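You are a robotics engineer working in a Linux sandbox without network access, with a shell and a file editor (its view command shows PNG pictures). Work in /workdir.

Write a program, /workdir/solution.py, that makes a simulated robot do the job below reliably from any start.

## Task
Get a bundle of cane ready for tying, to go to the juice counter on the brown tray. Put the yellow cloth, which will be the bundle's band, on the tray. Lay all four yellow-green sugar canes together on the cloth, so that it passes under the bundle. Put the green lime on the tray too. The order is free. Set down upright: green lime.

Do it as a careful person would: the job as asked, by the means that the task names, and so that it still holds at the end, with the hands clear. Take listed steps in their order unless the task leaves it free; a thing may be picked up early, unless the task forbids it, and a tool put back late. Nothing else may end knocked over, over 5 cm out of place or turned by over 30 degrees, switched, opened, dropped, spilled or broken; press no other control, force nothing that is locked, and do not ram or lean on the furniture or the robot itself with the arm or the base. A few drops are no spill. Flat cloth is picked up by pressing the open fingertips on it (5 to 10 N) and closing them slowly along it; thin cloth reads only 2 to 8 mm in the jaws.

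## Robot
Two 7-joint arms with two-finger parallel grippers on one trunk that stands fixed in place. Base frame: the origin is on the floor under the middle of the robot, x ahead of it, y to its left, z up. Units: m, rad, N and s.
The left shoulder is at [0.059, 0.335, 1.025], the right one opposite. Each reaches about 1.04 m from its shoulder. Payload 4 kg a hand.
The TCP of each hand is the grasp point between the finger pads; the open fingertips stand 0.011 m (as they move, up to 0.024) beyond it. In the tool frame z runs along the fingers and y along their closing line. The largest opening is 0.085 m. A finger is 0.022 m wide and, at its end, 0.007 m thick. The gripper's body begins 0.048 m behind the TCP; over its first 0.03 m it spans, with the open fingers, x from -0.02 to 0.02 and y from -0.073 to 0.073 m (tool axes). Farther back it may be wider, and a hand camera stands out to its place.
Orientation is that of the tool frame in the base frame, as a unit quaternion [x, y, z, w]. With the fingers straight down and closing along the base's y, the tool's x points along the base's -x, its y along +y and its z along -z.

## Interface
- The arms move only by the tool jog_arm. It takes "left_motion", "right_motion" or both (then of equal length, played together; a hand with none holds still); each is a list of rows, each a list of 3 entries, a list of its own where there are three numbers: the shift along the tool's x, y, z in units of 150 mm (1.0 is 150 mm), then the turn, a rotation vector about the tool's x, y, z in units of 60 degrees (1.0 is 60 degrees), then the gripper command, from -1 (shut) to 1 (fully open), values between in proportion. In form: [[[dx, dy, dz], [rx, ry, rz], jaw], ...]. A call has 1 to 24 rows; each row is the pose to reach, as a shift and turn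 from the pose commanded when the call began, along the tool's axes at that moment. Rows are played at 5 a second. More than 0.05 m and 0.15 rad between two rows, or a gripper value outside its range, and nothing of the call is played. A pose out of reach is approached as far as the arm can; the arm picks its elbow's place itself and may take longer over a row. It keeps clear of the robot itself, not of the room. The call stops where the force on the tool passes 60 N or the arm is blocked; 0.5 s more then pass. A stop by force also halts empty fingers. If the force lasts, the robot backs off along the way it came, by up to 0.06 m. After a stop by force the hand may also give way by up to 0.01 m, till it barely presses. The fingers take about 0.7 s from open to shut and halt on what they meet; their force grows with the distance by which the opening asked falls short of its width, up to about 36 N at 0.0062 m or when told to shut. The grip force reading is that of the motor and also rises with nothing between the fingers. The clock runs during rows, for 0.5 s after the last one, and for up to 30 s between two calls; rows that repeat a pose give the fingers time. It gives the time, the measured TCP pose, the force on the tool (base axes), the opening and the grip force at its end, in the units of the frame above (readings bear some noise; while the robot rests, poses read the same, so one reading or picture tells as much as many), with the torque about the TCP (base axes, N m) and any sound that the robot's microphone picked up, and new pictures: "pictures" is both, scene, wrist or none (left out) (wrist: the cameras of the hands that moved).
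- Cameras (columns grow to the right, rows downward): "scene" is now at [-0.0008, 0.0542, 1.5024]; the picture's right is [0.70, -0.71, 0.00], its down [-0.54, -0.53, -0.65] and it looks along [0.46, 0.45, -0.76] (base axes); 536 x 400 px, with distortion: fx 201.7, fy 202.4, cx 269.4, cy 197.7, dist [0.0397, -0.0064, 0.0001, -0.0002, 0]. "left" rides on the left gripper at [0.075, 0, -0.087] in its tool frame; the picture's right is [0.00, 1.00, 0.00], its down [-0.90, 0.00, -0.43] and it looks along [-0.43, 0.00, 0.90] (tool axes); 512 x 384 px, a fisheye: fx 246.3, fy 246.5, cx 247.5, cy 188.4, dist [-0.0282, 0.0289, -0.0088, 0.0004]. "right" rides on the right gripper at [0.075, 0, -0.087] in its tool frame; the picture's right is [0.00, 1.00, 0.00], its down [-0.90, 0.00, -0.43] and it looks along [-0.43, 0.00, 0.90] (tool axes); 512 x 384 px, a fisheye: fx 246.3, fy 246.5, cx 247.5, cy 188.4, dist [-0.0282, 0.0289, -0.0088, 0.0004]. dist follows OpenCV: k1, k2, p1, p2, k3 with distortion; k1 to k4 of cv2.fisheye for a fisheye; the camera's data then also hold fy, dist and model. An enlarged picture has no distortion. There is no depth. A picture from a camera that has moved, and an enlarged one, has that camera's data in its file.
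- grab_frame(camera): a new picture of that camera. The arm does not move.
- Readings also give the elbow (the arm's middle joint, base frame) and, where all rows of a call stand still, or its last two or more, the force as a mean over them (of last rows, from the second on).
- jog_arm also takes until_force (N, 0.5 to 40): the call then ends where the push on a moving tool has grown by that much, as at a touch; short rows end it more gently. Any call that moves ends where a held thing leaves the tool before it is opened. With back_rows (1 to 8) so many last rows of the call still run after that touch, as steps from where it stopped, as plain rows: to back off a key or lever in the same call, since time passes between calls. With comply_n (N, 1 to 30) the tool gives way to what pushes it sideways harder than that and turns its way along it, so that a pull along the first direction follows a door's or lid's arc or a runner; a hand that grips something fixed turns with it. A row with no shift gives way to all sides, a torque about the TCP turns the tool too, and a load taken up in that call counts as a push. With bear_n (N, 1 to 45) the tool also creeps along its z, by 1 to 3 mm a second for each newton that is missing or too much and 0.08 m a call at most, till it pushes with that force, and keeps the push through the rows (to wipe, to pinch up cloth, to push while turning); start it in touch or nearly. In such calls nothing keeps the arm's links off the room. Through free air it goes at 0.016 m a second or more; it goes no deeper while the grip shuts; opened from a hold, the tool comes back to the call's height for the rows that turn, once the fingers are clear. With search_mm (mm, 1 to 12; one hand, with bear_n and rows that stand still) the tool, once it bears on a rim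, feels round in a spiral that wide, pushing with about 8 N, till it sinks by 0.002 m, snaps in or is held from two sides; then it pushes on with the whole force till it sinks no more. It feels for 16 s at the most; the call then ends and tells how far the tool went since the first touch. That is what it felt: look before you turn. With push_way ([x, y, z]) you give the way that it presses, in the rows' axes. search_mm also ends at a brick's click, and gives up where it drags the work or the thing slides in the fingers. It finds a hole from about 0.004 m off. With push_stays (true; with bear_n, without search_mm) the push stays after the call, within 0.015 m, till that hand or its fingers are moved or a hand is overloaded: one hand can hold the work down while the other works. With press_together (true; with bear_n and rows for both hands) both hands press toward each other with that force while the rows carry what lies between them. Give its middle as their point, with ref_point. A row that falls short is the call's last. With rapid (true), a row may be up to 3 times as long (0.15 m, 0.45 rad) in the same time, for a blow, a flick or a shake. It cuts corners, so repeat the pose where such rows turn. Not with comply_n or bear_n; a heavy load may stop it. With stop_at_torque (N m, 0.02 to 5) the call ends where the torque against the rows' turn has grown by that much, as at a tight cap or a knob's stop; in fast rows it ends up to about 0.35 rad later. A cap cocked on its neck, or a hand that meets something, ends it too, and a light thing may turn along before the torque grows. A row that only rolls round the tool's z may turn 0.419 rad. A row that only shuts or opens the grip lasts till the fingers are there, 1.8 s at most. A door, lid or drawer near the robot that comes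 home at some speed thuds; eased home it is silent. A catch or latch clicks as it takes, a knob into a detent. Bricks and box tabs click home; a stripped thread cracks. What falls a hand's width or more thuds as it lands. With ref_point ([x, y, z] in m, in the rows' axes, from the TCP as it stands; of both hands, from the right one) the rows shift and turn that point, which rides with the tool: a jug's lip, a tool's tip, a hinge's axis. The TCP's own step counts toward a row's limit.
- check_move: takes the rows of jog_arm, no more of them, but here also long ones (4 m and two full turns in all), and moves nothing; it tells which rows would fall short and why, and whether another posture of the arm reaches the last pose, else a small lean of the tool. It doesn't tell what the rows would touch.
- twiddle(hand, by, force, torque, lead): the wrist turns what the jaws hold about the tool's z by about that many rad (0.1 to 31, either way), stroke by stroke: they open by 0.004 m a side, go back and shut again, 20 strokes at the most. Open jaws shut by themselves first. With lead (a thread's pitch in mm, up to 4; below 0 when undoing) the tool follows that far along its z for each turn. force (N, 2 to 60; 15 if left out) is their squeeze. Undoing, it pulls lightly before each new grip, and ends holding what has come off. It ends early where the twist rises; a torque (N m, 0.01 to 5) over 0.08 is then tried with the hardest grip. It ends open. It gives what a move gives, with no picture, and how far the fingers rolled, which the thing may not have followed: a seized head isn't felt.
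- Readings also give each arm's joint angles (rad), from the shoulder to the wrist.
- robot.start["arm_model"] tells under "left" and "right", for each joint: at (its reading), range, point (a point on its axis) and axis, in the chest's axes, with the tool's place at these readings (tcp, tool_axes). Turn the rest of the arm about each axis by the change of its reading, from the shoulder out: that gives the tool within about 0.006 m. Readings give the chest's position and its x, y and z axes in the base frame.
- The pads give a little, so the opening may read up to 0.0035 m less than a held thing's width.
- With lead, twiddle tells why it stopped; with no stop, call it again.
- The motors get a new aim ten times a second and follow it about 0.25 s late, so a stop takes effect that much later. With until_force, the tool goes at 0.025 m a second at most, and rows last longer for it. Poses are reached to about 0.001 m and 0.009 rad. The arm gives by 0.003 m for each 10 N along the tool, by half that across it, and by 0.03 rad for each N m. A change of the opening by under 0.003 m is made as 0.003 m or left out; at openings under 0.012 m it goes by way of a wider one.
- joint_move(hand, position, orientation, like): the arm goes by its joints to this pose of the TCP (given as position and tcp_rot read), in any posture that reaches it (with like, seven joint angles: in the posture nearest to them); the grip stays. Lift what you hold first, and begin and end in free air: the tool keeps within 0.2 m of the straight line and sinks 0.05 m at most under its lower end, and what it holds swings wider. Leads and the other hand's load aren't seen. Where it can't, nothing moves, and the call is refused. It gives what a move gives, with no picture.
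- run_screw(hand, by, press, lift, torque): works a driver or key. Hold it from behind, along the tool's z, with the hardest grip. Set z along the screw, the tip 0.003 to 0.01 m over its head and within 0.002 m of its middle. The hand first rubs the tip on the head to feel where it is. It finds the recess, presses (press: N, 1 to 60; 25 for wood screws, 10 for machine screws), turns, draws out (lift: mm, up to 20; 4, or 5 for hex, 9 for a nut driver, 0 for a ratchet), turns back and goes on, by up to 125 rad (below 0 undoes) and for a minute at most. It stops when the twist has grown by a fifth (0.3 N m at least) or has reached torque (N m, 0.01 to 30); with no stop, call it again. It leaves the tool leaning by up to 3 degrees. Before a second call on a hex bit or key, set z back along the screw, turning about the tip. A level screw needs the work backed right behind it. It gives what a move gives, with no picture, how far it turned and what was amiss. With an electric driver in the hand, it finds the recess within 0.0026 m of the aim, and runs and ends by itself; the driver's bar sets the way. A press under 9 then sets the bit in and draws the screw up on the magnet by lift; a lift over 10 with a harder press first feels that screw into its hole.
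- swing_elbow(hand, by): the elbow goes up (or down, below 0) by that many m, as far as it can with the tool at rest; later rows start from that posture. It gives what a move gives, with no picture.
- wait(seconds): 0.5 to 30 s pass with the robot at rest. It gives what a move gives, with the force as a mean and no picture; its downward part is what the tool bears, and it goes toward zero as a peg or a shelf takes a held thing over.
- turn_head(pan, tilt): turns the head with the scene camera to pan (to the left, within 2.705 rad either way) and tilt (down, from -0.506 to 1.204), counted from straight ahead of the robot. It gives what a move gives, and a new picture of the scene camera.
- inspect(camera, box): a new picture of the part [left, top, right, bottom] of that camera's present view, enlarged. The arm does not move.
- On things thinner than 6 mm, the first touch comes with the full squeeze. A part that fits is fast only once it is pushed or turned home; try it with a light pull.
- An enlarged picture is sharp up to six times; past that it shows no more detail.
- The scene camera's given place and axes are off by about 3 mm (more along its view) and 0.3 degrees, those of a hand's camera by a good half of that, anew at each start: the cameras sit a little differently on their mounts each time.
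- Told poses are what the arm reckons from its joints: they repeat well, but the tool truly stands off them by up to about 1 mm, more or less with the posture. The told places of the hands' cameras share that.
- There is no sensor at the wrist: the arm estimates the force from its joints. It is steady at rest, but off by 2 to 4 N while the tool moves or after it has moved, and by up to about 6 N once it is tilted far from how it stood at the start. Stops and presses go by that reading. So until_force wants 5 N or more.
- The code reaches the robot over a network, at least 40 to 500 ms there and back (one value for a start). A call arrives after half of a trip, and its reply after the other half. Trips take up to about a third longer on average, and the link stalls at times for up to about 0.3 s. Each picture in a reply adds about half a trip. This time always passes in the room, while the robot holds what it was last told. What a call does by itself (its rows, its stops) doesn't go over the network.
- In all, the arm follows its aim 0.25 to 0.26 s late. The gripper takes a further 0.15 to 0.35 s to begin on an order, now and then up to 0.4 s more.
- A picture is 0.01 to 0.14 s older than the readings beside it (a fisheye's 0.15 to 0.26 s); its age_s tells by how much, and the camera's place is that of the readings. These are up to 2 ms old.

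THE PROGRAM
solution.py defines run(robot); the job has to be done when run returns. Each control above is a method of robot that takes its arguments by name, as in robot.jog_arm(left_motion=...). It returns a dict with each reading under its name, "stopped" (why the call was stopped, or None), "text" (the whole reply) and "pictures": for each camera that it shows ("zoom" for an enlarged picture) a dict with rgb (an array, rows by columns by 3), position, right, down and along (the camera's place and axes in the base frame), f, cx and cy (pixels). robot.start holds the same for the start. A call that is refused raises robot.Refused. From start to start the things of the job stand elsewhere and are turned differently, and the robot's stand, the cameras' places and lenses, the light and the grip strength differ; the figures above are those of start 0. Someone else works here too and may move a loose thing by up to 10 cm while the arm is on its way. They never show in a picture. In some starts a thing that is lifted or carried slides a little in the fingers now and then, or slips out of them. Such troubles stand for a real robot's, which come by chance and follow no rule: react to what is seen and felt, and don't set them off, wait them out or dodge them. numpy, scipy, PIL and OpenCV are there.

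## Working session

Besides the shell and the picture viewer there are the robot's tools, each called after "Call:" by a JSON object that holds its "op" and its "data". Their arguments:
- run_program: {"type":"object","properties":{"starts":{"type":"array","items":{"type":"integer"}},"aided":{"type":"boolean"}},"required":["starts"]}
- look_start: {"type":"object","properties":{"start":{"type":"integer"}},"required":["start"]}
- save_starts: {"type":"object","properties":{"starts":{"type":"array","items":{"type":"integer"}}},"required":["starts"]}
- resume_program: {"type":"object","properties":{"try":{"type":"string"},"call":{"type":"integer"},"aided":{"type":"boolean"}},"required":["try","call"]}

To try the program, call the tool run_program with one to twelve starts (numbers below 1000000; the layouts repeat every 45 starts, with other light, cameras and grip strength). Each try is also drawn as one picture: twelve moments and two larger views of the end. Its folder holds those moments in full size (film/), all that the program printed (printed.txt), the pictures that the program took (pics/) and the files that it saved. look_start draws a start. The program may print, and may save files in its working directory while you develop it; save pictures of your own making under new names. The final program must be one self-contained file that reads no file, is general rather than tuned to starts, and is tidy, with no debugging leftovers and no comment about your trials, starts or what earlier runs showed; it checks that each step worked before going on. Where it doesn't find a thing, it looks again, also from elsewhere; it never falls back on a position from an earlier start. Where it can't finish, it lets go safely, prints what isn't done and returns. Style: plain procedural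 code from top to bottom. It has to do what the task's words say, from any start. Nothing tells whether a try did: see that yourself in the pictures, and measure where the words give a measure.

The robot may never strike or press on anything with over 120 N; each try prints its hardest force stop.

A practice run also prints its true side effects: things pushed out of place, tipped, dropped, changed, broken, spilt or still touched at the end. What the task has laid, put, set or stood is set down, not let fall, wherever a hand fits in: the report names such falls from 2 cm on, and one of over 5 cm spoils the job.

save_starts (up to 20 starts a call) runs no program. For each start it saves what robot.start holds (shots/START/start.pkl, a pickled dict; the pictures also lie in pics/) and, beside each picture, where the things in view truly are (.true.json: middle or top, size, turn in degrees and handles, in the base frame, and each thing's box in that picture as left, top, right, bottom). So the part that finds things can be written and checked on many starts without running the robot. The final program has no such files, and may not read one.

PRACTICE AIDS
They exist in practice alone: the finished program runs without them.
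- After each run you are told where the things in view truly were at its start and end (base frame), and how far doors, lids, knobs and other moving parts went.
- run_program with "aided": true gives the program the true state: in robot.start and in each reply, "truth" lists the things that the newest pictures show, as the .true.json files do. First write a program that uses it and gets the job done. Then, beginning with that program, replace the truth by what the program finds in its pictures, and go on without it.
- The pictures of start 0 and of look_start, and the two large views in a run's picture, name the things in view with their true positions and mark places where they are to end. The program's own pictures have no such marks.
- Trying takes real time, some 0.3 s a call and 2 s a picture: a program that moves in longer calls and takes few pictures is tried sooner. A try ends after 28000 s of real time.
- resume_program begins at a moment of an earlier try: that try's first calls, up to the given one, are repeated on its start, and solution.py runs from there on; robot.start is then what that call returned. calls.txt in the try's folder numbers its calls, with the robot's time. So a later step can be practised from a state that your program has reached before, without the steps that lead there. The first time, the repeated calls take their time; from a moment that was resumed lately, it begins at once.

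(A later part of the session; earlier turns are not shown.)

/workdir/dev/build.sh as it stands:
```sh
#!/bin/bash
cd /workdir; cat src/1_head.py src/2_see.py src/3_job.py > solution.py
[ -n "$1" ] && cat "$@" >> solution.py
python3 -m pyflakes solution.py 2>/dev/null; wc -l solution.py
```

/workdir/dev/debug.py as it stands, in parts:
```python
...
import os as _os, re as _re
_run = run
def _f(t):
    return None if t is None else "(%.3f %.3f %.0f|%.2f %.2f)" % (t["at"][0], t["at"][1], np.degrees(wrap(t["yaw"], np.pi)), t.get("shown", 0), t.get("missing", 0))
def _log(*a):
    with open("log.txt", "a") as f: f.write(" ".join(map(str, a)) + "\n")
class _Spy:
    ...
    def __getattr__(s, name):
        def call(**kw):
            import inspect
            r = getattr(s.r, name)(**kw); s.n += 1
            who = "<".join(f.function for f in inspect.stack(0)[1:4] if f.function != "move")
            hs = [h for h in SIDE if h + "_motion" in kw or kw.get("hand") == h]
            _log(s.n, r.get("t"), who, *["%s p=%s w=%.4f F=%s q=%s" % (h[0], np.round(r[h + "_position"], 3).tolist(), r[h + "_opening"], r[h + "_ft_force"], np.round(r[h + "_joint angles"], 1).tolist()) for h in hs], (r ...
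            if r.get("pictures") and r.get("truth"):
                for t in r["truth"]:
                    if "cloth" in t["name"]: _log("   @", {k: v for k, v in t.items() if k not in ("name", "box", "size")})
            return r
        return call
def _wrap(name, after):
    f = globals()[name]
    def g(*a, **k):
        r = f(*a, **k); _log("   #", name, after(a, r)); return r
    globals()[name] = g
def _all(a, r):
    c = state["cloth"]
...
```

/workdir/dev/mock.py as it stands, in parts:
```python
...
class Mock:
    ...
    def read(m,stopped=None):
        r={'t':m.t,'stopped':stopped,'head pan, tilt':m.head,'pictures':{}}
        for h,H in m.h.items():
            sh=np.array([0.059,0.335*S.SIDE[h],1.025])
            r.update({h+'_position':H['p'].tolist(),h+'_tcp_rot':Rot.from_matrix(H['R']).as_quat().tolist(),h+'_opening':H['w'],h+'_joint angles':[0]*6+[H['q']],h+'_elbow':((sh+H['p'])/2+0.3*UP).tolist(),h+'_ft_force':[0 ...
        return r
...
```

Call:
{"op": "run_program", "data": {"starts": [94,49,93,48,92,47], "aided": true}}

```text
start 94: the program ran to its end; ended at 76 s after 26 calls; force stops 0; side effects: none; picture: runs/015_start94/film.png
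truly, at the start (base frame, m): yellow wiping cloth middle [0.647, -0.002, 0.901], its own corners [[0.536, 0.112, 0.901], [0.531, -0.106, 0.902], [0.751, -0.112, 0.901], [0.756, 0.106, 0.902]], 100% lying open; tray1 top [0.623, 0.347, 0.904], turned -90.0 degrees; sugar cane middle [0.75, -0.16, 0.914], turned -90.0 degrees; sugar cane middle [0.75, -0.225, 0.914], turned -90.0 degrees; sugar cane middle [0.75, -0.29, 0.914], turned -90.0 degrees; sugar cane middle [0.75, -0.35, 0.914], turned -90.0 degrees; green lime middle [0.898, 0.088, 0.926], turned -49.0 degrees; serving tray middle [0.623, 0.347, 0.909], turned -90.0 degrees
truly, at the end (base frame, m): yellow wiping cloth middle [0.587, 0.348, 0.905], its own corners [[0.472, 0.458, 0.905], [0.476, 0.24, 0.906], [0.696, 0.243, 0.905], [0.688, 0.457, 0.906]], 100% lying open; tray1 top [0.623, 0.347, 0.904], turned -90.0 degrees; sugar cane middle [0.75, -0.16, 0.914], turned -90.0 degrees; sugar cane middle [0.75, -0.225, 0.914], turned -90.0 degrees; sugar cane middle [0.75, -0.29, 0.914], turned -90.0 degrees; sugar cane middle [0.75, -0.35, 0.914], turned -90.0 degrees; green lime middle [0.898, 0.088, 0.926], turned -49.0 degrees; serving tray middle [0.623, 0.347, 0.909], turned -90.0 degrees; kitchen scale tare button middle [0.869, 0.265, 0.919], slid to -0.0 (shut 0.0, open 0.002); vegetable bench top drawer middle [0.666, 0.35, 0.717], slid to 0.0 (shut 0.0, open 0.432); kitchen scale middle [0.955, 0.32, 0.909], turned -90.0 degrees; washed lettuce middle [0.595, 0.73, 0.93], turned -109.0 degrees; side plate middle [0.595, 0.73, 0.91], turned 27.0 degrees
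truly, parts that move: kitchen scale tare button slides from 0 (shut) to 2 (open) mm: -0 at the start, -0 to -0 on the way, -0 at the end; vegetable bench top drawer slides from 0 (shut) to 432 (open) mm: 0 at the start, 0 to 0 on the way, 0 at the end; salad spinner crank turns from 0 (shut) to 360 (open) degrees: 0 at the start, 0 to 0 on the way, 0 at the end; vegetable bench middle drawer slides from 0 (shut) to 432 (open) mm: 0 at the start, 0 to 0 on the way, 0 at the end

start 49: the program ran to its end; ended at 96 s after 34 calls; force stops 0; side effects: none; picture: runs/015_start49/film.png
truly, at the start (base frame, m): yellow wiping cloth middle [0.647, -0.002, 0.901], its own corners [[0.536, 0.112, 0.901], [0.531, -0.106, 0.902], [0.751, -0.112, 0.901], [0.756, 0.106, 0.902]], 100% lying open; tray1 top [0.623, 0.347, 0.904], turned -90.0 degrees; sugar cane middle [0.75, -0.16, 0.914], turned -90.0 degrees; sugar cane middle [0.75, -0.225, 0.914], turned -90.0 degrees; sugar cane middle [0.75, -0.29, 0.914], turned -90.0 degrees; sugar cane middle [0.75, -0.35, 0.914], turned -90.0 degrees; green lime middle [0.898, 0.088, 0.926], turned -49.0 degrees; serving tray middle [0.623, 0.347, 0.909], turned -90.0 degrees
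truly, at the end (base frame, m): yellow wiping cloth middle [0.582, 0.348, 0.905], its own corners [[0.467, 0.454, 0.906], [0.471, 0.24, 0.906], [0.691, 0.243, 0.905], [0.682, 0.457, 0.906]], 100% lying open; tray1 top [0.623, 0.347, 0.904], turned -90.0 degrees; sugar cane middle [0.75, -0.16, 0.914], turned -90.0 degrees; sugar cane middle [0.75, -0.225, 0.914], turned -90.0 degrees; sugar cane middle [0.75, -0.29, 0.914], turned -90.0 degrees; sugar cane middle [0.75, -0.35, 0.914], turned -90.0 degrees; green lime middle [0.898, 0.088, 0.926], turned -49.0 degrees; serving tray middle [0.623, 0.347, 0.909], turned -90.0 degrees; kitchen scale tare button middle [0.869, 0.265, 0.919], slid to -0.0 (shut 0.0, open 0.002); vegetable bench top drawer middle [0.666, 0.35, 0.717], slid to 0.0 (shut 0.0, open 0.432); kitchen scale middle [0.955, 0.32, 0.909], turned -90.0 degrees; washed lettuce middle [0.595, 0.73, 0.93], turned -109.0 degrees; side plate middle [0.595, 0.73, 0.91], turned 27.0 degrees
truly, parts that move: kitchen scale tare button slides from 0 (shut) to 2 (open) mm: -0 at the start, -0 to -0 on the way, -0 at the end; vegetable bench top drawer slides from 0 (shut) to 432 (open) mm: 0 at the start, 0 to 0 on the way, 0 at the end; spray bottle trigger turns from 0 (shut) to 20 (open) degrees: -0 at the start, -0 to -0 on the way, -0 at the end; salad spinner crank turns from 0 (shut) to 360 (open) degrees: 0 at the start, 0 to 0 on the way, 0 at the end

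start 93: the program ran to its end; ended at 65 s after 22 calls; force stops 0; side effects: none; picture: runs/015_start93/film.png
truly, at the start (base frame, m): yellow wiping cloth middle [0.697, -0.002, 0.901], its own corners [[0.586, 0.112, 0.901], [0.581, -0.106, 0.902], [0.801, -0.112, 0.901], [0.806, 0.106, 0.902]], 100% lying open; sugar cane middle [0.8, -0.16, 0.914], turned -90.0 degrees; sugar cane middle [0.8, -0.225, 0.914], turned -90.0 degrees; sugar cane middle [0.8, -0.29, 0.914], turned -90.0 degrees; sugar cane middle [0.8, -0.35, 0.914], turned -90.0 degrees; green lime middle [0.95, 0.126, 0.926], turned 107.0 degrees
truly, at the end (base frame, m): yellow wiping cloth middle [0.724, 0.277, 0.905], its own corners [[0.628, 0.404, 0.905], [0.596, 0.189, 0.906], [0.814, 0.156, 0.905], [0.839, 0.37, 0.905]], 100% lying open; tray1 top [0.71, 0.34, 0.904], turned 180.0 degrees; sugar cane middle [0.8, -0.16, 0.914], turned -90.0 degrees; sugar cane middle [0.8, -0.225, 0.914], turned -90.0 degrees; sugar cane middle [0.8, -0.29, 0.914], turned -90.0 degrees; sugar cane middle [0.8, -0.35, 0.914], turned -90.0 degrees; green lime middle [0.95, 0.126, 0.926], turned 107.0 degrees; serving tray middle [0.71, 0.34, 0.909], turned 180.0 degrees; kitchen scale tare button middle [0.919, 0.265, 0.919], slid to -0.0 (shut 0.0, open 0.002); vegetable bench top drawer middle [0.716, 0.35, 0.717], slid to 0.0 (shut 0.0, open 0.432); kitchen scale middle [1.005, 0.32, 0.909], turned -90.0 degrees; washed lettuce middle [0.645, 0.73, 0.93], turned -109.0 degrees; side plate middle [0.645, 0.73, 0.91], turned 27.0 degrees
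truly, parts that move: kitchen scale tare button slides from 0 (shut) to 2 (open) mm: -0 at the start, -0 to -0 on the way, -0 at the end; vegetable bench top drawer slides from 0 (shut) to 432 (open) mm: 0 at the start, 0 to 0 on the way, 0 at the end; salad spinner crank turns from 0 (shut) to 360 (open) degrees: 0 at the start, 0 to 0 on the way, 0 at the end

start 48: the program ran to its end; ended at 89 s after 30 calls; force stops 0; side effects: none; picture: runs/015_start48/film.png
truly, at the start (base frame, m): yellow wiping cloth middle [0.697, -0.002, 0.901], its own corners [[0.586, 0.112, 0.901], [0.581, -0.106, 0.902], [0.801, -0.112, 0.901], [0.806, 0.106, 0.902]], 100% lying open; tray1 top [0.71, 0.34, 0.904], turned 180.0 degrees; sugar cane middle [0.8, -0.16, 0.914], turned -90.0 degrees; sugar cane middle [0.8, -0.225, 0.914], turned -90.0 degrees; sugar cane middle [0.8, -0.29, 0.914], turned -90.0 degrees; sugar cane middle [0.8, -0.35, 0.914], turned -90.0 degrees; green lime middle [0.95, 0.126, 0.926], turned 107.0 degrees
truly, at the end (base frame, m): yellow wiping cloth middle [0.721, 0.263, 0.905], its own corners [[0.602, 0.365, 0.906], [0.615, 0.151, 0.906], [0.834, 0.162, 0.905], [0.818, 0.374, 0.906]], 100% lying open; tray1 top [0.71, 0.338, 0.904], turned 180.0 degrees; sugar cane middle [0.8, -0.16, 0.914], turned -90.0 degrees; sugar cane middle [0.8, -0.225, 0.914], turned -90.0 degrees; sugar cane middle [0.8, -0.29, 0.914], turned -90.0 degrees; sugar cane middle [0.8, -0.35, 0.914], turned -90.0 degrees; green lime middle [0.95, 0.126, 0.926], turned 107.0 degrees; serving tray middle [0.71, 0.338, 0.909], turned 180.0 degrees; kitchen scale tare button middle [0.919, 0.265, 0.919], slid to -0.0 (shut 0.0, open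 0.002); vegetable bench top drawer middle [0.716, 0.35, 0.717], slid to 0.0 (shut 0.0, open 0.432); kitchen scale middle [1.005, 0.32, 0.909], turned -90.0 degrees; washed lettuce middle [0.645, 0.73, 0.93], turned -109.0 degrees; side plate middle [0.645, 0.73, 0.91], turned 27.0 degrees
truly, parts that move: kitchen scale tare button slides from 0 (shut) to 2 (open) mm: -0 at the start, -0 to -0 on the way, -0 at the end; vegetable bench top drawer slides from 0 (shut) to 432 (open) mm: 0 at the start, 0 to 0 on the way, 0 at the end; salad spinner crank turns from 0 (shut) to 360 (open) degrees: 0 at the start, 0 to 0 on the way, 0 at the end

start 92: the program ran to its end; ended at 78 s after 26 calls; force stops 0; side effects: none; picture: runs/015_start92/film.png
truly, at the start (base frame, m): yellow wiping cloth middle [0.598, -0.176, 0.901], its own corners [[0.6, -0.017, 0.901], [0.442, -0.167, 0.902], [0.593, -0.327, 0.901], [0.751, -0.177, 0.902]], 100% lying open; tray1 top [0.873, 0.134, 0.904], turned 47.0 degrees; sugar cane middle [0.559, -0.361, 0.914], turned -135.0 degrees; sugar cane middle [0.513, -0.407, 0.914], turned -135.0 degrees; sugar cane middle [0.467, -0.453, 0.914], turned -135.0 degrees; sugar cane middle [0.424, -0.495, 0.914], turned -135.0 degrees; green lime middle [0.805, -0.544, 0.926], turned 12.0 degrees; sanitiser dispenser button middle [0.713, -0.572, 1.345], slid to -0.0 (shut 0.0, open 0.004)
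truly, at the end (base frame, m): yellow wiping cloth middle [0.904, 0.104, 0.905], its own corners [[0.896, 0.262, 0.905], [0.749, 0.101, 0.906], [0.911, -0.047, 0.905], [1.046, 0.119, 0.905]], 100% lying open; tray1 top [0.873, 0.134, 0.904], turned 47.0 degrees; sugar cane middle [0.559, -0.361, 0.914], turned -135.0 degrees; sugar cane middle [0.513, -0.407, 0.914], turned -135.0 degrees; sugar cane middle [0.467, -0.453, 0.914], turned -135.0 degrees; sugar cane middle [0.424, -0.495, 0.914], turned -135.0 degrees; green lime middle [0.805, -0.544, 0.926], turned 12.0 degrees; serving tray middle [0.873, 0.134, 0.909], turned 47.0 degrees; washed lettuce middle [1.078, 0.378, 0.93], turned -154.0 degrees; sanitiser dispenser button middle [0.713, -0.572, 1.345], slid to -0.0 (shut 0.0, open 0.004); side plate middle [1.078, 0.378, 0.91], turned -18.0 degrees; kitchen scale tare button middle [0.943, -0.144, 0.919], slid to -0.0 (shut 0.0, open 0.002); vegetable bench top drawer middle [0.86, 0.06, 0.717], slid to 0.0 (shut 0.0, open 0.432)
truly, parts that move: sanitiser dispenser button slides from 0 (shut) to 4 (open) mm: -0 at the start, -0 to -0 on the way, -0 at the end; kitchen scale tare button slides from 0 (shut) to 2 (open) mm: -0 at the start, -0 to -0 on the way, -0 at the end; vegetable bench top drawer slides from 0 (shut) to 432 (open) mm: 0 at the start, 0 to 0 on the way, 0 at the end; salad spinner crank turns from 0 (shut) to 360 (open) degrees: 0 at the start, 0 to 0 on the way, 0 at the end; salad spinner basket turns from 0 (shut) to 360 (open) degrees: 0 at the start, 0 to 0 on the way, 0 at the end; vegetable bench middle drawer slides from 0 (shut) to 432 (open) mm: 0 at the start, 0 to 0 on the way, 0 at the end

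start 47: the program ran to its end; ended at 112 s after 36 calls; force stops 0; side effects: none; picture: runs/015_start47/film.png
truly, at the start (base frame, m): yellow wiping cloth middle [0.598, -0.176, 0.901], its own corners [[0.6, -0.017, 0.901], [0.442, -0.167, 0.902], [0.593, -0.327, 0.901], [0.751, -0.177, 0.902]], 100% lying open; tray1 top [0.873, 0.134, 0.904], turned 47.0 degrees; sugar cane middle [0.559, -0.361, 0.914], turned -135.0 degrees; sugar cane middle [0.513, -0.407, 0.914], turned -135.0 degrees; sugar cane middle [0.467, -0.453, 0.914], turned -135.0 degrees; sugar cane middle [0.424, -0.495, 0.914], turned -135.0 degrees; green lime middle [0.805, -0.544, 0.926], turned 12.0 degrees
truly, at the end (base frame, m): yellow wiping cloth middle [0.903, 0.101, 0.905], its own corners [[0.895, 0.256, 0.907], [0.748, 0.105, 0.906], [0.904, -0.05, 0.905], [1.054, 0.108, 0.906]], 100% lying open; tray1 top [0.871, 0.131, 0.904], turned 46.0 degrees; sugar cane middle [0.559, -0.361, 0.914], turned -135.0 degrees; sugar cane middle [0.513, -0.407, 0.914], turned -135.0 degrees; sugar cane middle [0.467, -0.453, 0.914], turned -135.0 degrees; sugar cane middle [0.424, -0.495, 0.914], turned -135.0 degrees; green lime middle [0.805, -0.544, 0.926], turned 12.0 degrees; serving tray middle [0.871, 0.131, 0.909], turned 46.0 degrees; washed lettuce middle [1.078, 0.378, 0.93], turned -154.0 degrees; sanitiser dispenser button middle [0.713, -0.572, 1.345], slid to -0.0 (shut 0.0, open 0.004); side plate middle [1.078, 0.378, 0.91], turned -18.0 degrees; kitchen scale tare button middle [0.943, -0.144, 0.919], slid to -0.0 (shut 0.0, open 0.002); vegetable bench top drawer middle [0.86, 0.06, 0.717], slid to 0.0 (shut 0.0, open 0.432)
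truly, parts that move: sanitiser dispenser button slides from 0 (shut) to 4 (open) mm: -0 at the start, -0 to -0 on the way, -0 at the end; kitchen scale tare button slides from 0 (shut) to 2 (open) mm: -0 at the start, -0 to -0 on the way, -0 at the end; vegetable bench top drawer slides from 0 (shut) to 432 (open) mm: 0 at the start, 0 to 0 on the way, 0 at the end; salad spinner crank turns from 0 (shut) to 360 (open) degrees: 0 at the start, 0 to 0 on the way, 0 at the end; salad spinner basket turns from 0 (shut) to 360 (open) degrees: 0 at the start, 0 to 0 on the way, 0 at the end
```

```bash
cd /workdir && python3 - <<'EOF'
p='dev/debug.py'; s=open(p).read()
old=s[s.index('            if r.get("pictures") and r.get("truth"):'):s.index('            return r\n        return call')]
s=s.replace(old,'''            if r.get("pictures") and r.get("truth"):
                new = []
                for t in r["truth"]:
                    k = {"yellow wiping cloth": "C", "sugar cane": "K", "green lime": "L", "tray1": "T", "spray bottle": "B"}.get(t["name"])
                    if k:
                        c = t.get("centre", t.get("top"))
                        v = np.array([*c, t.get("yaw", 0) / 1000, t.get("tilt", 0) / 1000, t.get("lies_open", 0) / 10])
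                        if not any(kk == k and np.abs(v - vv).max() < 0.003 for kk, vv in _seen):
                            _seen.append((k, v)); new.append("%s%s y%s t%s %s" % (k, c, t.get("yaw"), t.get("tilt"), t.get("lies_open", "")))
                if new: _log("   @", *new)
''')
s=s.replace("_run = run\n","_run = run; _seen = []\n")
open(p,'w').write(s)
EOF
sh dev/build.sh dev/debug.py
```

```text
1306 solution.py
```

Call:
{"op": "run_program", "data": {"starts": [45,46,50,53,55,60,71,73], "aided": true}}

```text
start 45: the program ran to its end; ended at 263 s after 95 calls; force stops 0; side effects: none; picture: runs/016_start45/film.png
truly, at the start (base frame, m): yellow wiping cloth middle [0.459, 0.456, 0.901], its own corners [[0.3, 0.459, 0.901], [0.45, 0.301, 0.902], [0.61, 0.452, 0.901], [0.46, 0.61, 0.902]], 100% lying open; tray1 top [0.226, 0.707, 0.904], turned -135.0 degrees; sugar cane middle [0.643, 0.417, 0.914], turned -45.0 degrees; sugar cane middle [0.689, 0.371, 0.914], turned -45.0 degrees; sugar cane middle [0.735, 0.325, 0.914], turned -45.0 degrees; sugar cane middle [0.778, 0.283, 0.914], turned -45.0 degrees; green lime middle [0.819, 0.568, 0.926], turned 142.0 degrees; serving tray middle [0.226, 0.707, 0.909], turned -135.0 degrees
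truly, at the end (base frame, m): yellow wiping cloth middle [0.27, 0.668, 0.905], its own corners [[0.12, 0.652, 0.905], [0.258, 0.523, 0.906], [0.412, 0.679, 0.905], [0.272, 0.809, 0.906]], 91% lying open; tray1 top [0.226, 0.707, 0.904], turned -135.0 degrees; sugar cane middle [0.235, 0.697, 0.919], turned -46.0 degrees; sugar cane middle [0.256, 0.677, 0.919], turned -46.0 degrees; sugar cane middle [0.277, 0.657, 0.919], turned -46.0 degrees; sugar cane middle [0.298, 0.638, 0.919], turned -46.0 degrees; green lime middle [0.168, 0.826, 0.93], turned -140.0 degrees; serving tray middle [0.226, 0.707, 0.909], turned -135.0 degrees; kitchen scale tare button middle [0.427, 0.802, 0.919], slid to -0.0 (shut 0.0, open 0.002); washed lettuce middle [-0.096, 0.937, 0.93], turned -64.0 degrees; kitchen scale middle [0.449, 0.902, 0.909], turned -45.0 degrees; side plate middle [-0.096, 0.937, 0.91], turned 72.0 degrees; vegetable bench top drawer middle [0.223, 0.718, 0.717], slid to 0.0 (shut 0.0, open 0.432); salad spinner crank middle [0.231, 1.105, 0.938], turned to 0.0 degrees (shut 0.0, open 360.0)
truly, parts that move: kitchen scale tare button slides from 0 (shut) to 2 (open) mm: -0 at the start, -0 to -0 on the way, -0 at the end; vegetable bench top drawer slides from 0 (shut) to 432 (open) mm: 0 at the start, 0 to 0 on the way, 0 at the end; salad spinner crank turns from 0 (shut) to 360 (open) degrees: 0 at the start, 0 to 0 on the way, 0 at the end; spray bottle trigger turns from 0 (shut) to 20 (open) degrees: -0 at the start, -0 to -0 on the way, -0 at the end; sanitiser dispenser button slides from 0 (shut) to 4 (open) mm: -0 at the start, -0 to -0 on the way, -0 at the end; salad spinner basket turns from 0 (shut) to 360 (open) degrees: 0 at the start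, 0 to 0 on the way, 0 at the end; salad spinner lid turns from 0 (shut) to 85 (open) degrees: -0 at the start, -0 to -0 on the way, -0 at the end
done

start 46: the program ran to its end; ended at 334 s after 117 calls; force stops 0; side effects: none; picture: runs/016_start46/film.png
truly, at the start (base frame, m): yellow wiping cloth middle [0.647, 0.048, 0.901], its own corners [[0.536, 0.162, 0.901], [0.531, -0.056, 0.902], [0.751, -0.062, 0.901], [0.756, 0.156, 0.902]], 100% lying open; tray1 top [0.66, 0.39, 0.904], turned 180.0 degrees; sugar cane middle [0.75, -0.11, 0.914], turned -90.0 degrees; sugar cane middle [0.75, -0.175, 0.914], turned -90.0 degrees; sugar cane middle [0.75, -0.24, 0.914], turned -90.0 degrees; sugar cane middle [0.75, -0.3, 0.914], turned -90.0 degrees; green lime middle [0.955, -0.115, 0.926], turned -139.0 degrees
truly, at the end (base frame, m): yellow wiping cloth middle [0.682, 0.317, 0.905], its own corners [[0.583, 0.426, 0.905], [0.555, 0.243, 0.906], [0.773, 0.211, 0.905], [0.8, 0.395, 0.908]], 89% lying open; tray1 top [0.66, 0.39, 0.904], turned 180.0 degrees; sugar cane middle [0.662, 0.365, 0.92], turned -90.0 degrees; sugar cane middle [0.664, 0.335, 0.919], turned -90.0 degrees; sugar cane middle [0.664, 0.307, 0.919], turned -90.0 degrees; sugar cane middle [0.664, 0.277, 0.919], turned -90.0 degrees; green lime middle [0.704, 0.516, 0.93], turned -51.0 degrees; washed lettuce middle [0.595, 0.78, 0.93], turned -109.0 degrees; side plate middle [0.595, 0.78, 0.91], turned 27.0 degrees; serving tray middle [0.66, 0.39, 0.909], turned 180.0 degrees
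truly, parts that move: kitchen scale tare button slides from 0 (shut) to 2 (open) mm: -0 at the start, -0 to -0 on the way, -0 at the end; vegetable bench top drawer slides from 0 (shut) to 432 (open) mm: 0 at the start, 0 to 0 on the way, 0 at the end; spray bottle trigger turns from 0 (shut) to 20 (open) degrees: -0 at the start, -0 to -0 on the way, -0 at the end; salad spinner crank turns from 0 (shut) to 360 (open) degrees: 0 at the start, 0 to 0 on the way, 0 at the end; sanitiser dispenser button slides from 0 (shut) to 4 (open) mm: -0 at the start, -0 to -0 on the way, -0 at the end; salad spinner basket turns from 0 (shut) to 360 (open) degrees: 0 at the start, 0 to 0 on the way, 0 at the end; salad spinner lid turns from 0 (shut) to 85 (open) degrees: -0 at the start, -0 to -0 on the way, -0 at the end
done

start 50: the program ran to its end; ended at 389 s after 142 calls; force stops 0; side effects: none; picture: runs/016_start50/film.png
truly, at the start (base frame, m): yellow wiping cloth middle [0.697, -0.052, 0.901], its own corners [[0.586, 0.063, 0.901], [0.581, -0.155, 0.902], [0.801, -0.162, 0.901], [0.806, 0.056, 0.902]], 100% lying open; tray1 top [0.671, 0.334, 0.904], turned 0.0 degrees; sugar cane middle [0.8, -0.21, 0.914], turned -90.0 degrees; sugar cane middle [0.8, -0.275, 0.914], turned -90.0 degrees; sugar cane middle [0.8, -0.34, 0.914], turned -90.0 degrees; sugar cane middle [0.8, -0.4, 0.914], turned -90.0 degrees; green lime middle [0.946, -0.083, 0.926], turned 34.0 degrees
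truly, at the end (base frame, m): yellow wiping cloth middle [0.67, 0.268, 0.905], its own corners [[0.552, 0.358, 0.905], [0.56, 0.176, 0.906], [0.78, 0.184, 0.905], [0.771, 0.362, 0.906]], 86% lying open; tray1 top [0.671, 0.334, 0.904], turned 0.0 degrees; sugar cane middle [0.673, 0.308, 0.919], turned -90.0 degrees; sugar cane middle [0.671, 0.28, 0.919], turned -90.0 degrees; sugar cane middle [0.673, 0.251, 0.919], turned -90.0 degrees; sugar cane middle [0.675, 0.221, 0.919], turned -90.0 degrees; green lime middle [0.715, 0.456, 0.93], turned 78.0 degrees; washed lettuce middle [0.645, 0.68, 0.93], turned -109.0 degrees; side plate middle [0.645, 0.68, 0.91], turned 27.0 degrees; serving tray middle [0.671, 0.334, 0.909], turned 0.0 degrees
truly, parts that move: kitchen scale tare button slides from 0 (shut) to 2 (open) mm: -0 at the start, -0 to -0 on the way, -0 at the end; vegetable bench top drawer slides from 0 (shut) to 432 (open) mm: 0 at the start, 0 to 0 on the way, 0 at the end; salad spinner crank turns from 0 (shut) to 360 (open) degrees: 0 at the start, 0 to 0 on the way, 0 at the end; vegetable bench middle drawer slides from 0 (shut) to 432 (open) mm: 0 at the start, 0 to 0 on the way, 0 at the end; spray bottle trigger turns from 0 (shut) to 20 (open) degrees: -0 at the start, -0 to -0 on the way, -0 at the end; sanitiser dispenser button slides from 0 (shut) to 4 (open) mm: -0 at the start, -0 to -0 on the way, -0 at the end; salad spinner basket turns from 0 (shut) to 360 (open) degrees: 0 at the start, 0 to 0 on the way, 0 at the end; salad spinner lid turns from 0 (shut) to 85 (open) degrees: -0 at the start, -0 to -0 on the way, -0 at the end
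the search for the cane found nothing; looking again
done

start 53: the program ran to its end; ended at 324 s after 112 calls; force stops 0; side effects: none; picture: runs/016_start53/film.png
truly, at the start (base frame, m): yellow wiping cloth middle [0.668, -0.176, 0.901], its own corners [[0.671, -0.017, 0.901], [0.513, -0.167, 0.902], [0.664, -0.327, 0.901], [0.822, -0.177, 0.902]], 100% lying open; tray1 top [0.87, 0.073, 0.904], turned 136.0 degrees; sugar cane middle [0.629, -0.361, 0.914], turned -135.0 degrees; sugar cane middle [0.583, -0.407, 0.914], turned -135.0 degrees; sugar cane middle [0.537, -0.453, 0.914], turned -135.0 degrees; sugar cane middle [0.495, -0.495, 0.914], turned -135.0 degrees; green lime middle [0.846, -0.542, 0.926], turned 12.0 degrees; sanitiser dispenser button middle [0.784, -0.572, 1.345], slid to -0.0 (shut 0.0, open 0.004)
truly, at the end (base frame, m): yellow wiping cloth middle [0.831, 0.025, 0.905], its own corners [[0.814, 0.176, 0.905], [0.686, 0.034, 0.906], [0.846, -0.116, 0.905], [0.974, 0.028, 0.905]], 92% lying open; tray1 top [0.87, 0.073, 0.904], turned 136.0 degrees; sugar cane middle [0.858, 0.059, 0.919], turned -133.0 degrees; sugar cane middle [0.837, 0.038, 0.919], turned -133.0 degrees; sugar cane middle [0.815, 0.018, 0.919], turned -133.0 degrees; sugar cane middle [0.799, -0.006, 0.919], turned -133.0 degrees; green lime middle [0.93, 0.189, 0.93], turned 110.0 degrees
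truly, parts that move: sanitiser dispenser button slides from 0 (shut) to 4 (open) mm: -0 at the start, -0 to -0 on the way, -0 at the end; kitchen scale tare button slides from 0 (shut) to 2 (open) mm: -0 at the start, -0 to -0 on the way, -0 at the end; vegetable bench top drawer slides from 0 (shut) to 432 (open) mm: 0 at the start, 0 to 0 on the way, 0 at the end; spray bottle trigger turns from 0 (shut) to 20 (open) degrees: -0 at the start, -0 to -0 on the way, -0 at the end; salad spinner crank turns from 0 (shut) to 360 (open) degrees: 0 at the start, 0 to 0 on the way, 0 at the end
done

start 55: the program ran to its end; ended at 347 s after 129 calls; force stops 0; side effects: none; picture: runs/016_start55/film.png
truly, at the start (base frame, m): yellow wiping cloth middle [0.647, -0.002, 0.901], its own corners [[0.536, 0.113, 0.901], [0.531, -0.105, 0.902], [0.751, -0.112, 0.901], [0.756, 0.106, 0.902]], 100% lying open; tray1 top [0.615, 0.354, 0.904], turned -2.0 degrees; sugar cane middle [0.75, -0.16, 0.914], turned -90.0 degrees; sugar cane middle [0.75, -0.225, 0.914], turned -90.0 degrees; sugar cane middle [0.75, -0.29, 0.914], turned -90.0 degrees; sugar cane middle [0.75, -0.35, 0.914], turned -90.0 degrees; green lime middle [0.981, -0.167, 0.926], turned -40.0 degrees; serving tray middle [0.615, 0.354, 0.909], turned -2.0 degrees
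truly, at the end (base frame, m): yellow wiping cloth middle [0.615, 0.292, 0.905], its own corners [[0.504, 0.393, 0.905], [0.501, 0.206, 0.906], [0.72, 0.196, 0.905], [0.723, 0.382, 0.906]], 89% lying open; tray1 top [0.615, 0.354, 0.904], turned -2.0 degrees; sugar cane middle [0.614, 0.339, 0.919], turned -93.0 degrees; sugar cane middle [0.613, 0.311, 0.919], turned -93.0 degrees; sugar cane middle [0.613, 0.282, 0.919], turned -93.0 degrees; sugar cane middle [0.613, 0.252, 0.919], turned -93.0 degrees; green lime middle [0.665, 0.48, 0.93], turned 39.0 degrees; washed lettuce middle [0.595, 0.73, 0.93], turned -109.0 degrees; side plate middle [0.595, 0.73, 0.91], turned 27.0 degrees; serving tray middle [0.615, 0.354, 0.909], turned -2.0 degrees
truly, parts that move: kitchen scale tare button slides from 0 (shut) to 2 (open) mm: -0 at the start, -0 to -0 on the way, -0 at the end; vegetable bench top drawer slides from 0 (shut) to 432 (open) mm: 0 at the start, 0 to 0 on the way, 0 at the end; salad spinner crank turns from 0 (shut) to 360 (open) degrees: 0 at the start, 0 to 0 on the way, 0 at the end; sanitiser dispenser button slides from 0 (shut) to 4 (open) mm: -0 at the start, -0 to -0 on the way, -0 at the end; salad spinner basket turns from 0 (shut) to 360 (open) degrees: 0 at the start, 0 to 0 on the way, 0 at the end
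done

start 60: the program ran to its end; ended at 989 s after 358 calls; force stops 0; side effects: none; picture: runs/016_start60/film.png
truly, at the start (base frame, m): yellow wiping cloth middle [0.647, -0.002, 0.901], its own corners [[0.536, 0.112, 0.901], [0.531, -0.106, 0.902], [0.751, -0.112, 0.901], [0.756, 0.106, 0.902]], 100% lying open; tray1 top [0.66, 0.34, 0.904], turned 180.0 degrees; sugar cane middle [0.75, -0.16, 0.914], turned -90.0 degrees; sugar cane middle [0.75, -0.225, 0.914], turned -90.0 degrees; sugar cane middle [0.75, -0.29, 0.914], turned -90.0 degrees; sugar cane middle [0.75, -0.35, 0.914], turned -90.0 degrees; green lime middle [0.993, 0.162, 0.926], turned 40.0 degrees; serving tray middle [0.66, 0.34, 0.909], turned 180.0 degrees
truly, at the end (base frame, m): yellow wiping cloth middle [0.658, 0.275, 0.905], its own corners [[0.542, 0.375, 0.905], [0.546, 0.181, 0.906], [0.766, 0.183, 0.905], [0.759, 0.373, 0.906]], 92% lying open; tray1 top [0.657, 0.341, 0.904], turned 179.0 degrees; sugar cane middle [0.66, 0.319, 0.919], turned -89.0 degrees; sugar cane middle [0.659, 0.291, 0.919], turned -89.0 degrees; sugar cane middle [0.66, 0.261, 0.919], turned -89.0 degrees; sugar cane middle [0.663, 0.232, 0.919], turned -89.0 degrees; green lime middle [0.701, 0.466, 0.93], turned 63.0 degrees; washed lettuce middle [0.595, 0.73, 0.93], turned -109.0 degrees; side plate middle [0.595, 0.73, 0.91], turned 27.0 degrees; serving tray middle [0.657, 0.341, 0.909], turned 179.0 degrees
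truly, parts that move: kitchen scale tare button slides from 0 (shut) to 2 (open) mm: -0 at the start, -0 to -0 on the way, -0 at the end; vegetable bench top drawer slides from 0 (shut) to 432 (open) mm: 0 at the start, 0 to 0 on the way, 0 at the end; salad spinner crank turns from 0 (shut) to 360 (open) degrees: 0 at the start, 0 to 0 on the way, 0 at the end; sanitiser dispenser button slides from 0 (shut) to 4 (open) mm: -0 at the start, -0 to -0 on the way, -0 at the end; spray bottle trigger turns from 0 (shut) to 20 (open) degrees: -0 at the start, -0 to -0 on the way, -0 at the end
the search for the cane found nothing; looking again
the search for the cane found nothing; looking again
the search for the cane found nothing; looking again
the search for the cane found nothing; looking again
the search for the cane found nothing; looking again
the search for the cane found nothing; looking again
the search for the cane found nothing; looking again
the search for the cane found nothing; looking again
the search for the cane found nothing; looking again
the search for the cane found nothing; looking again
the search for the cane found nothing; looking again
the search for the cane found nothing; looking again
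the search for the cane found nothing; looking again
the search for the cane found nothing; looking again
the search for the cane found nothing; looking again
the search for the cane found nothing; looking again
not done: the canes together on the cloth

start 71: the program ran to its end; ended at 333 s after 128 calls; force stops 0; side effects: none; picture: runs/016_start71/film.png
truly, at the start (base frame, m): yellow wiping cloth middle [0.647, -0.002, 0.901], its own corners [[0.536, 0.113, 0.901], [0.531, -0.105, 0.902], [0.751, -0.112, 0.901], [0.756, 0.106, 0.902]], 100% lying open; tray1 top [0.66, 0.34, 0.904], turned -180.0 degrees; sugar cane middle [0.75, -0.16, 0.914], turned -90.0 degrees; sugar cane middle [0.75, -0.225, 0.914], turned -90.0 degrees; sugar cane middle [0.75, -0.29, 0.914], turned -90.0 degrees; sugar cane middle [0.75, -0.35, 0.914], turned -90.0 degrees; green lime middle [0.948, -0.055, 0.926], turned -31.0 degrees; serving tray middle [0.66, 0.34, 0.909], turned -180.0 degrees
truly, at the end (base frame, m): yellow wiping cloth middle [0.661, 0.273, 0.906], its own corners [[0.545, 0.368, 0.905], [0.552, 0.179, 0.906], [0.772, 0.186, 0.905], [0.764, 0.37, 0.906]], 88% lying open; tray1 top [0.66, 0.34, 0.904], turned 180.0 degrees; sugar cane middle [0.663, 0.313, 0.919], turned -91.0 degrees; sugar cane middle [0.662, 0.284, 0.919], turned -91.0 degrees; sugar cane middle [0.662, 0.256, 0.919], turned -91.0 degrees; sugar cane middle [0.665, 0.225, 0.919], turned -91.0 degrees; green lime middle [1.044, -0.051, 0.926], turned -42.0 degrees; washed lettuce middle [0.595, 0.73, 0.93], turned -109.0 degrees; side plate middle [0.595, 0.73, 0.91], turned 27.0 degrees; serving tray middle [0.66, 0.34, 0.909], turned 180.0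 degrees
truly, parts that move: kitchen scale tare button slides from 0 (shut) to 2 (open) mm: -0 at the start, -0 to -0 on the way, -0 at the end; vegetable bench top drawer slides from 0 (shut) to 432 (open) mm: 0 at the start, 0 to 0 on the way, 0 at the end; salad spinner crank turns from 0 (shut) to 360 (open) degrees: 0 at the start, 0 to 0 on the way, 0 at the end; sanitiser dispenser button slides from 0 (shut) to 4 (open) mm: -0 at the start, -0 to -0 on the way, -0 at the end; spray bottle trigger turns from 0 (shut) to 20 (open) degrees: -0 at the start, -0 to -0 on the way, -0 at the end
no hand gets at the lime; looking again
no hand gets at the lime; looking again
no hand gets at the lime; looking again
no hand gets at the lime; looking again
no hand gets at the lime; looking again
not done: the lime on the tray

start 73: the program ran to its end; ended at 378 s after 135 calls; force stops 0; side effects: none; picture: runs/016_start73/film.png
truly, at the start (base frame, m): yellow wiping cloth middle [0.647, -0.052, 0.901], its own corners [[0.536, 0.063, 0.901], [0.531, -0.155, 0.902], [0.751, -0.162, 0.901], [0.756, 0.056, 0.902]], 100% lying open; tray1 top [0.66, 0.29, 0.904], turned -180.0 degrees; sugar cane middle [0.75, -0.21, 0.914], turned -90.0 degrees; sugar cane middle [0.75, -0.275, 0.914], turned -90.0 degrees; sugar cane middle [0.75, -0.34, 0.914], turned -90.0 degrees; sugar cane middle [0.75, -0.4, 0.914], turned -90.0 degrees; green lime middle [0.811, -0.135, 0.926], turned -149.0 degrees; serving tray middle [0.66, 0.29, 0.909], turned -180.0 degrees
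truly, at the end (base frame, m): yellow wiping cloth middle [0.662, 0.226, 0.905], its own corners [[0.544, 0.32, 0.905], [0.551, 0.135, 0.906], [0.771, 0.134, 0.905], [0.763, 0.323, 0.906]], 89% lying open; tray1 top [0.66, 0.29, 0.904], turned 180.0 degrees; sugar cane middle [0.66, 0.27, 0.919], turned -91.0 degrees; sugar cane middle [0.66, 0.241, 0.919], turned -91.0 degrees; sugar cane middle [0.662, 0.213, 0.919], turned -91.0 degrees; sugar cane middle [0.661, 0.184, 0.919], turned -91.0 degrees; green lime middle [0.702, 0.416, 0.93], turned -75.0 degrees; washed lettuce middle [0.595, 0.68, 0.93], turned -109.0 degrees; side plate middle [0.595, 0.68, 0.91], turned 27.0 degrees; serving tray middle [0.66, 0.29, 0.909], turned 180.0 degrees
truly, parts that move: kitchen scale tare button slides from 0 (shut) to 2 (open) mm: -0 at the start, -0 to -0 on the way, -0 at the end; vegetable bench top drawer slides from 0 (shut) to 432 (open) mm: 0 at the start, 0 to 0 on the way, 0 at the end; salad spinner crank turns from 0 (shut) to 360 (open) degrees: 0 at the start, 0 to 0 on the way, 0 at the end; sanitiser dispenser button slides from 0 (shut) to 4 (open) mm: -0 at the start, -0 to -0 on the way, -0 at the end; salad spinner basket turns from 0 (shut) to 360 (open) degrees: 0 at the start, 0 to 0 on the way, 0 at the end; salad spinner lid turns from 0 (shut) to 85 (open) degrees: -0 at the start, -0 to -0 on the way, -0 at the end; spray bottle trigger turns from 0 (shut) to 20 (open) degrees: -0 at the start, -0 to -0 on the way, -0 at the end
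the search for the cane found nothing; looking again
done
```

```bash
cd /workdir; for s in 60 50 73; do echo == $s; grep -n "look_at_tray T\|!!" runs/016_start$s/log.txt | grep -B2 -A2 -m1 '!!' | cut -c1-330; done; echo; grep -n "look_at_tray T" runs/016_start60/log.txt | tail -4 | cut -c1-330; echo == 71; grep "@\|plan_carry\|!!\|found_again" runs/016_start71/log.txt | grep -i "L\[\|!!\|plan_carry" | cut -c1-200 | head -14;  grep "look_at_tray T" runs/016_start71/log.txt | tail -1 | cut -c1-330; grep "find_fix" runs/016_start71/log.txt
```

```text
== 60
180:   # look_at_tray T (0.661 0.342 90|0.48 0.01) C (0.661 0.280 -1|0.41 0.03) area 0.42 L (0.984 0.164 -0|1.00 0.00) K (0.663 0.264 -2|0.94 0.06) (0.661 0.306 2|0.98 0.02) (0.663 0.345 -1|0.93 0.07) (0.665 0.219 1|0.71 0.11) band [0.66 0.28 0.11] B (0.986 0.043 0|0.00 0.00)
192:   # look_at_tray T (0.661 0.342 -90|0.53 0.01) C (0.657 0.265 -0|0.32 0.12) area 0.32 L (0.984 0.164 -0|1.00 0.00) K (0.663 0.318 2|0.99 0.01) (0.662 0.288 2|1.00 0.00) (0.666 0.248 -4|0.98 0.02) band [0.661 0.277 0.099] B (0.986 0.043 0|0.00 0.00)
215:   !! the search for the cane found nothing; looking again
217:   # look_at_tray T (0.662 0.342 -90|0.53 0.01) C (0.656 0.266 1|0.32 0.12) area 0.32 L (0.984 0.164 -0|1.00 0.00) K (0.663 0.318 2|0.99 0.01) (0.662 0.288 2|1.00 0.00) (0.666 0.248 -5|0.98 0.02) band [0.663 0.277 0.099] B (0.986 0.043 0|0.00 0.00)
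240:   !! the search for the cane found nothing; looking again
== 50
207:   # look_at_tray T (0.673 0.333 -90|0.47 0.00) C (0.669 0.273 -90|0.46 0.01) area 0.46 L (0.716 0.456 0|0.89 0.11) K (0.674 0.252 1|0.93 0.07) (0.673 0.336 -2|0.93 0.07) (0.671 0.294 0|0.98 0.02) (0.676 0.207 0|0.72 0.13) band [0.674 0.271 0.11 ] B (1.044 -0.011 0|0.00 0.00)
218:   # look_at_tray T (0.673 0.333 90|0.53 0.00) C (0.661 0.251 88|0.28 0.15) area 0.28 L (0.716 0.457 -0|0.90 0.10) K (0.674 0.306 -0|0.99 0.01) (0.672 0.276 -0|1.00 0.00) (0.675 0.243 -2|0.99 0.01) band [0.673 0.266 0.093] B (1.044 -0.011 0|0.00 0.00)
240:   !! the search for the cane found nothing; looking again
242:   # look_at_tray T (0.673 0.333 -90|0.53 0.00) C (0.661 0.251 88|0.27 0.15) area 0.28 L (0.717 0.456 -1|0.91 0.09) K (0.674 0.306 -0|0.99 0.01) (0.672 0.276 -0|1.00 0.00) (0.675 0.245 -0|1.00 0.00) (0.677 0.218 0|0.66 0.23) band [0.673 0.266 0.093] B (1.044 -0.011 0|0.00 0.00)
244:   !! done
== 73
192:   # look_at_tray T (0.664 0.291 -90|0.46 0.01) C (0.662 0.233 -0|0.38 0.02) area 0.39 L (0.704 0.418 1|0.90 0.10) K (0.662 0.217 -2|0.96 0.04) (0.661 0.258 1|0.96 0.04) (0.661 0.296 -2|0.94 0.06) (0.663 0.172 -0|0.73 0.09) band [0.664 0.231 0.11 ] B (0.993 -0.008 -1|0.00 0.00)
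203:   # look_at_tray T (0.664 0.291 90|0.51 0.01) C (0.658 0.213 -90|0.31 0.13) area 0.31 L (0.704 0.418 1|0.90 0.10) K (0.661 0.269 -1|0.99 0.01) (0.661 0.239 -0|1.00 0.00) (0.663 0.203 -3|0.99 0.01) band [0.664 0.225 0.096] B (0.993 -0.008 -1|0.00 0.00)
225:   !! the search for the cane found nothing; looking again
227:   # look_at_tray T (0.663 0.291 90|0.51 0.01) C (0.659 0.213 -90|0.31 0.13) area 0.31 L (0.704 0.418 1|0.91 0.09) K (0.662 0.269 -1|0.99 0.01) (0.661 0.239 -0|1.00 0.00) (0.663 0.208 -0|1.00 0.00) (0.663 0.180 1|0.64 0.23) band [0.662 0.226 0.095] B (0.993 -0.008 -1|0.00 0.00)
229:   !! done

503:   # look_at_tray T (0.658 0.342 89|0.50 0.01) C (0.653 0.266 89|0.32 0.12) area 0.32 L (0.701 0.467 -0|0.91 0.09) K (0.660 0.319 1|0.99 0.01) (0.659 0.289 1|1.00 0.00) (0.662 0.253 -2|0.98 0.02) band [0.657 0.277 0.099] B (1.005 0.052 0|0.00 0.00)
527:   # look_at_tray T (0.659 0.343 89|0.51 0.01) C (0.653 0.268 2|0.33 0.12) area 0.33 L (0.700 0.467 1|0.89 0.11) K (0.660 0.318 1|0.98 0.02) (0.659 0.288 1|0.99 0.01) (0.662 0.253 -3|0.98 0.02) band [0.658 0.278 0.099] B (1.005 0.052 0|0.00 0.00)
551:   # look_at_tray T (0.657 0.342 89|0.51 0.01) C (0.654 0.267 88|0.32 0.12) area 0.33 L (0.700 0.466 0|0.89 0.11) K (0.660 0.318 1|0.98 0.02) (0.659 0.288 1|0.99 0.01) (0.662 0.250 -5|0.98 0.02) band [0.657 0.277 0.099] B (1.005 0.052 0|0.00 0.00)
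575:   # look_at_tray T (0.659 0.343 89|0.51 0.01) C (0.653 0.266 89|0.32 0.12) area 0.32 L (0.700 0.467 0|0.89 0.11) K (0.660 0.319 1|0.99 0.01) (0.659 0.289 1|0.99 0.01) (0.661 0.255 -1|0.98 0.02) band [0.658 0.278 0.099] B (1.005 0.052 0|0.00 0.00)
== 71
   @ C[0.647, -0.002, 0.901] yNone tNone 1.0 T[0.66, 0.34, 0.904] y-180.0 tNone  K[0.75, -0.16, 0.914] y-90.0 t90  K[0.75, -0.225, 0.914] y-90.0 t90  K[0.75, -0.29, 0.914] y-90.0 t90  K[0.75, -0.35, 0
   # plan_carry right h=0.31 t=0.86 s=1.0 room=0.016 (0.757 0.040 0|0.00 0.00)
   # plan_carry right h=0.01 t=0.40 s=1.4 room=0.048 (0.718 -0.004 -0|0.00 0.00)
   # plan_carry right h=0.00 t=0.40 s=1.4 room=0.039 (0.718 0.007 -0|0.00 0.00)
   # plan_carry None
   # plan_carry left h=-0.00 t=0.40 s=1.4 room=0.188 (0.664 0.340 -0|0.00 0.00)
   # plan_carry left h=0.00 t=0.40 s=1.4 room=0.183 (0.664 0.340 -0|0.00 0.00)
   # plan_carry right h=0.31 t=0.86 s=1.0 room=0.016 (0.757 0.040 0|0.00 0.00)
   # plan_carry right h=-0.00 t=0.30 s=1.5 room=0.031 (0.710 0.007 -1|0.00 0.00)
   # plan_carry right h=-0.00 t=0.30 s=1.5 room=0.031 (0.710 0.007 -1|0.00 0.00)
   # plan_carry None
   # plan_carry left h=-0.01 t=0.40 s=1.4 room=0.192 (0.663 0.298 -0|0.00 0.00)
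   # plan_carry left h=-0.02 t=0.40 s=1.4 room=0.189 (0.663 0.298 -0|0.00 0.00)
   # plan_carry right h=0.31 t=0.86 s=1.0 room=0.016 (0.757 0.039 0|0.00 0.00)
   # look_at_tray T (0.663 0.341 90|0.54 0.00) C (0.657 0.259 90|0.30 0.13) area 0.31 L None K (0.664 0.312 -1|0.99 0.01) (0.663 0.282 -1|1.00 0.00) (0.664 0.251 -1|1.00 0.00) (0.667 0.223 -1|0.66 0.21) band [0.663 0.273 0.096] B (0.992 0.038 0|0.00 0.00)
   # find_fixtures (0.860 -0.190 0|0.00 0.00)
```

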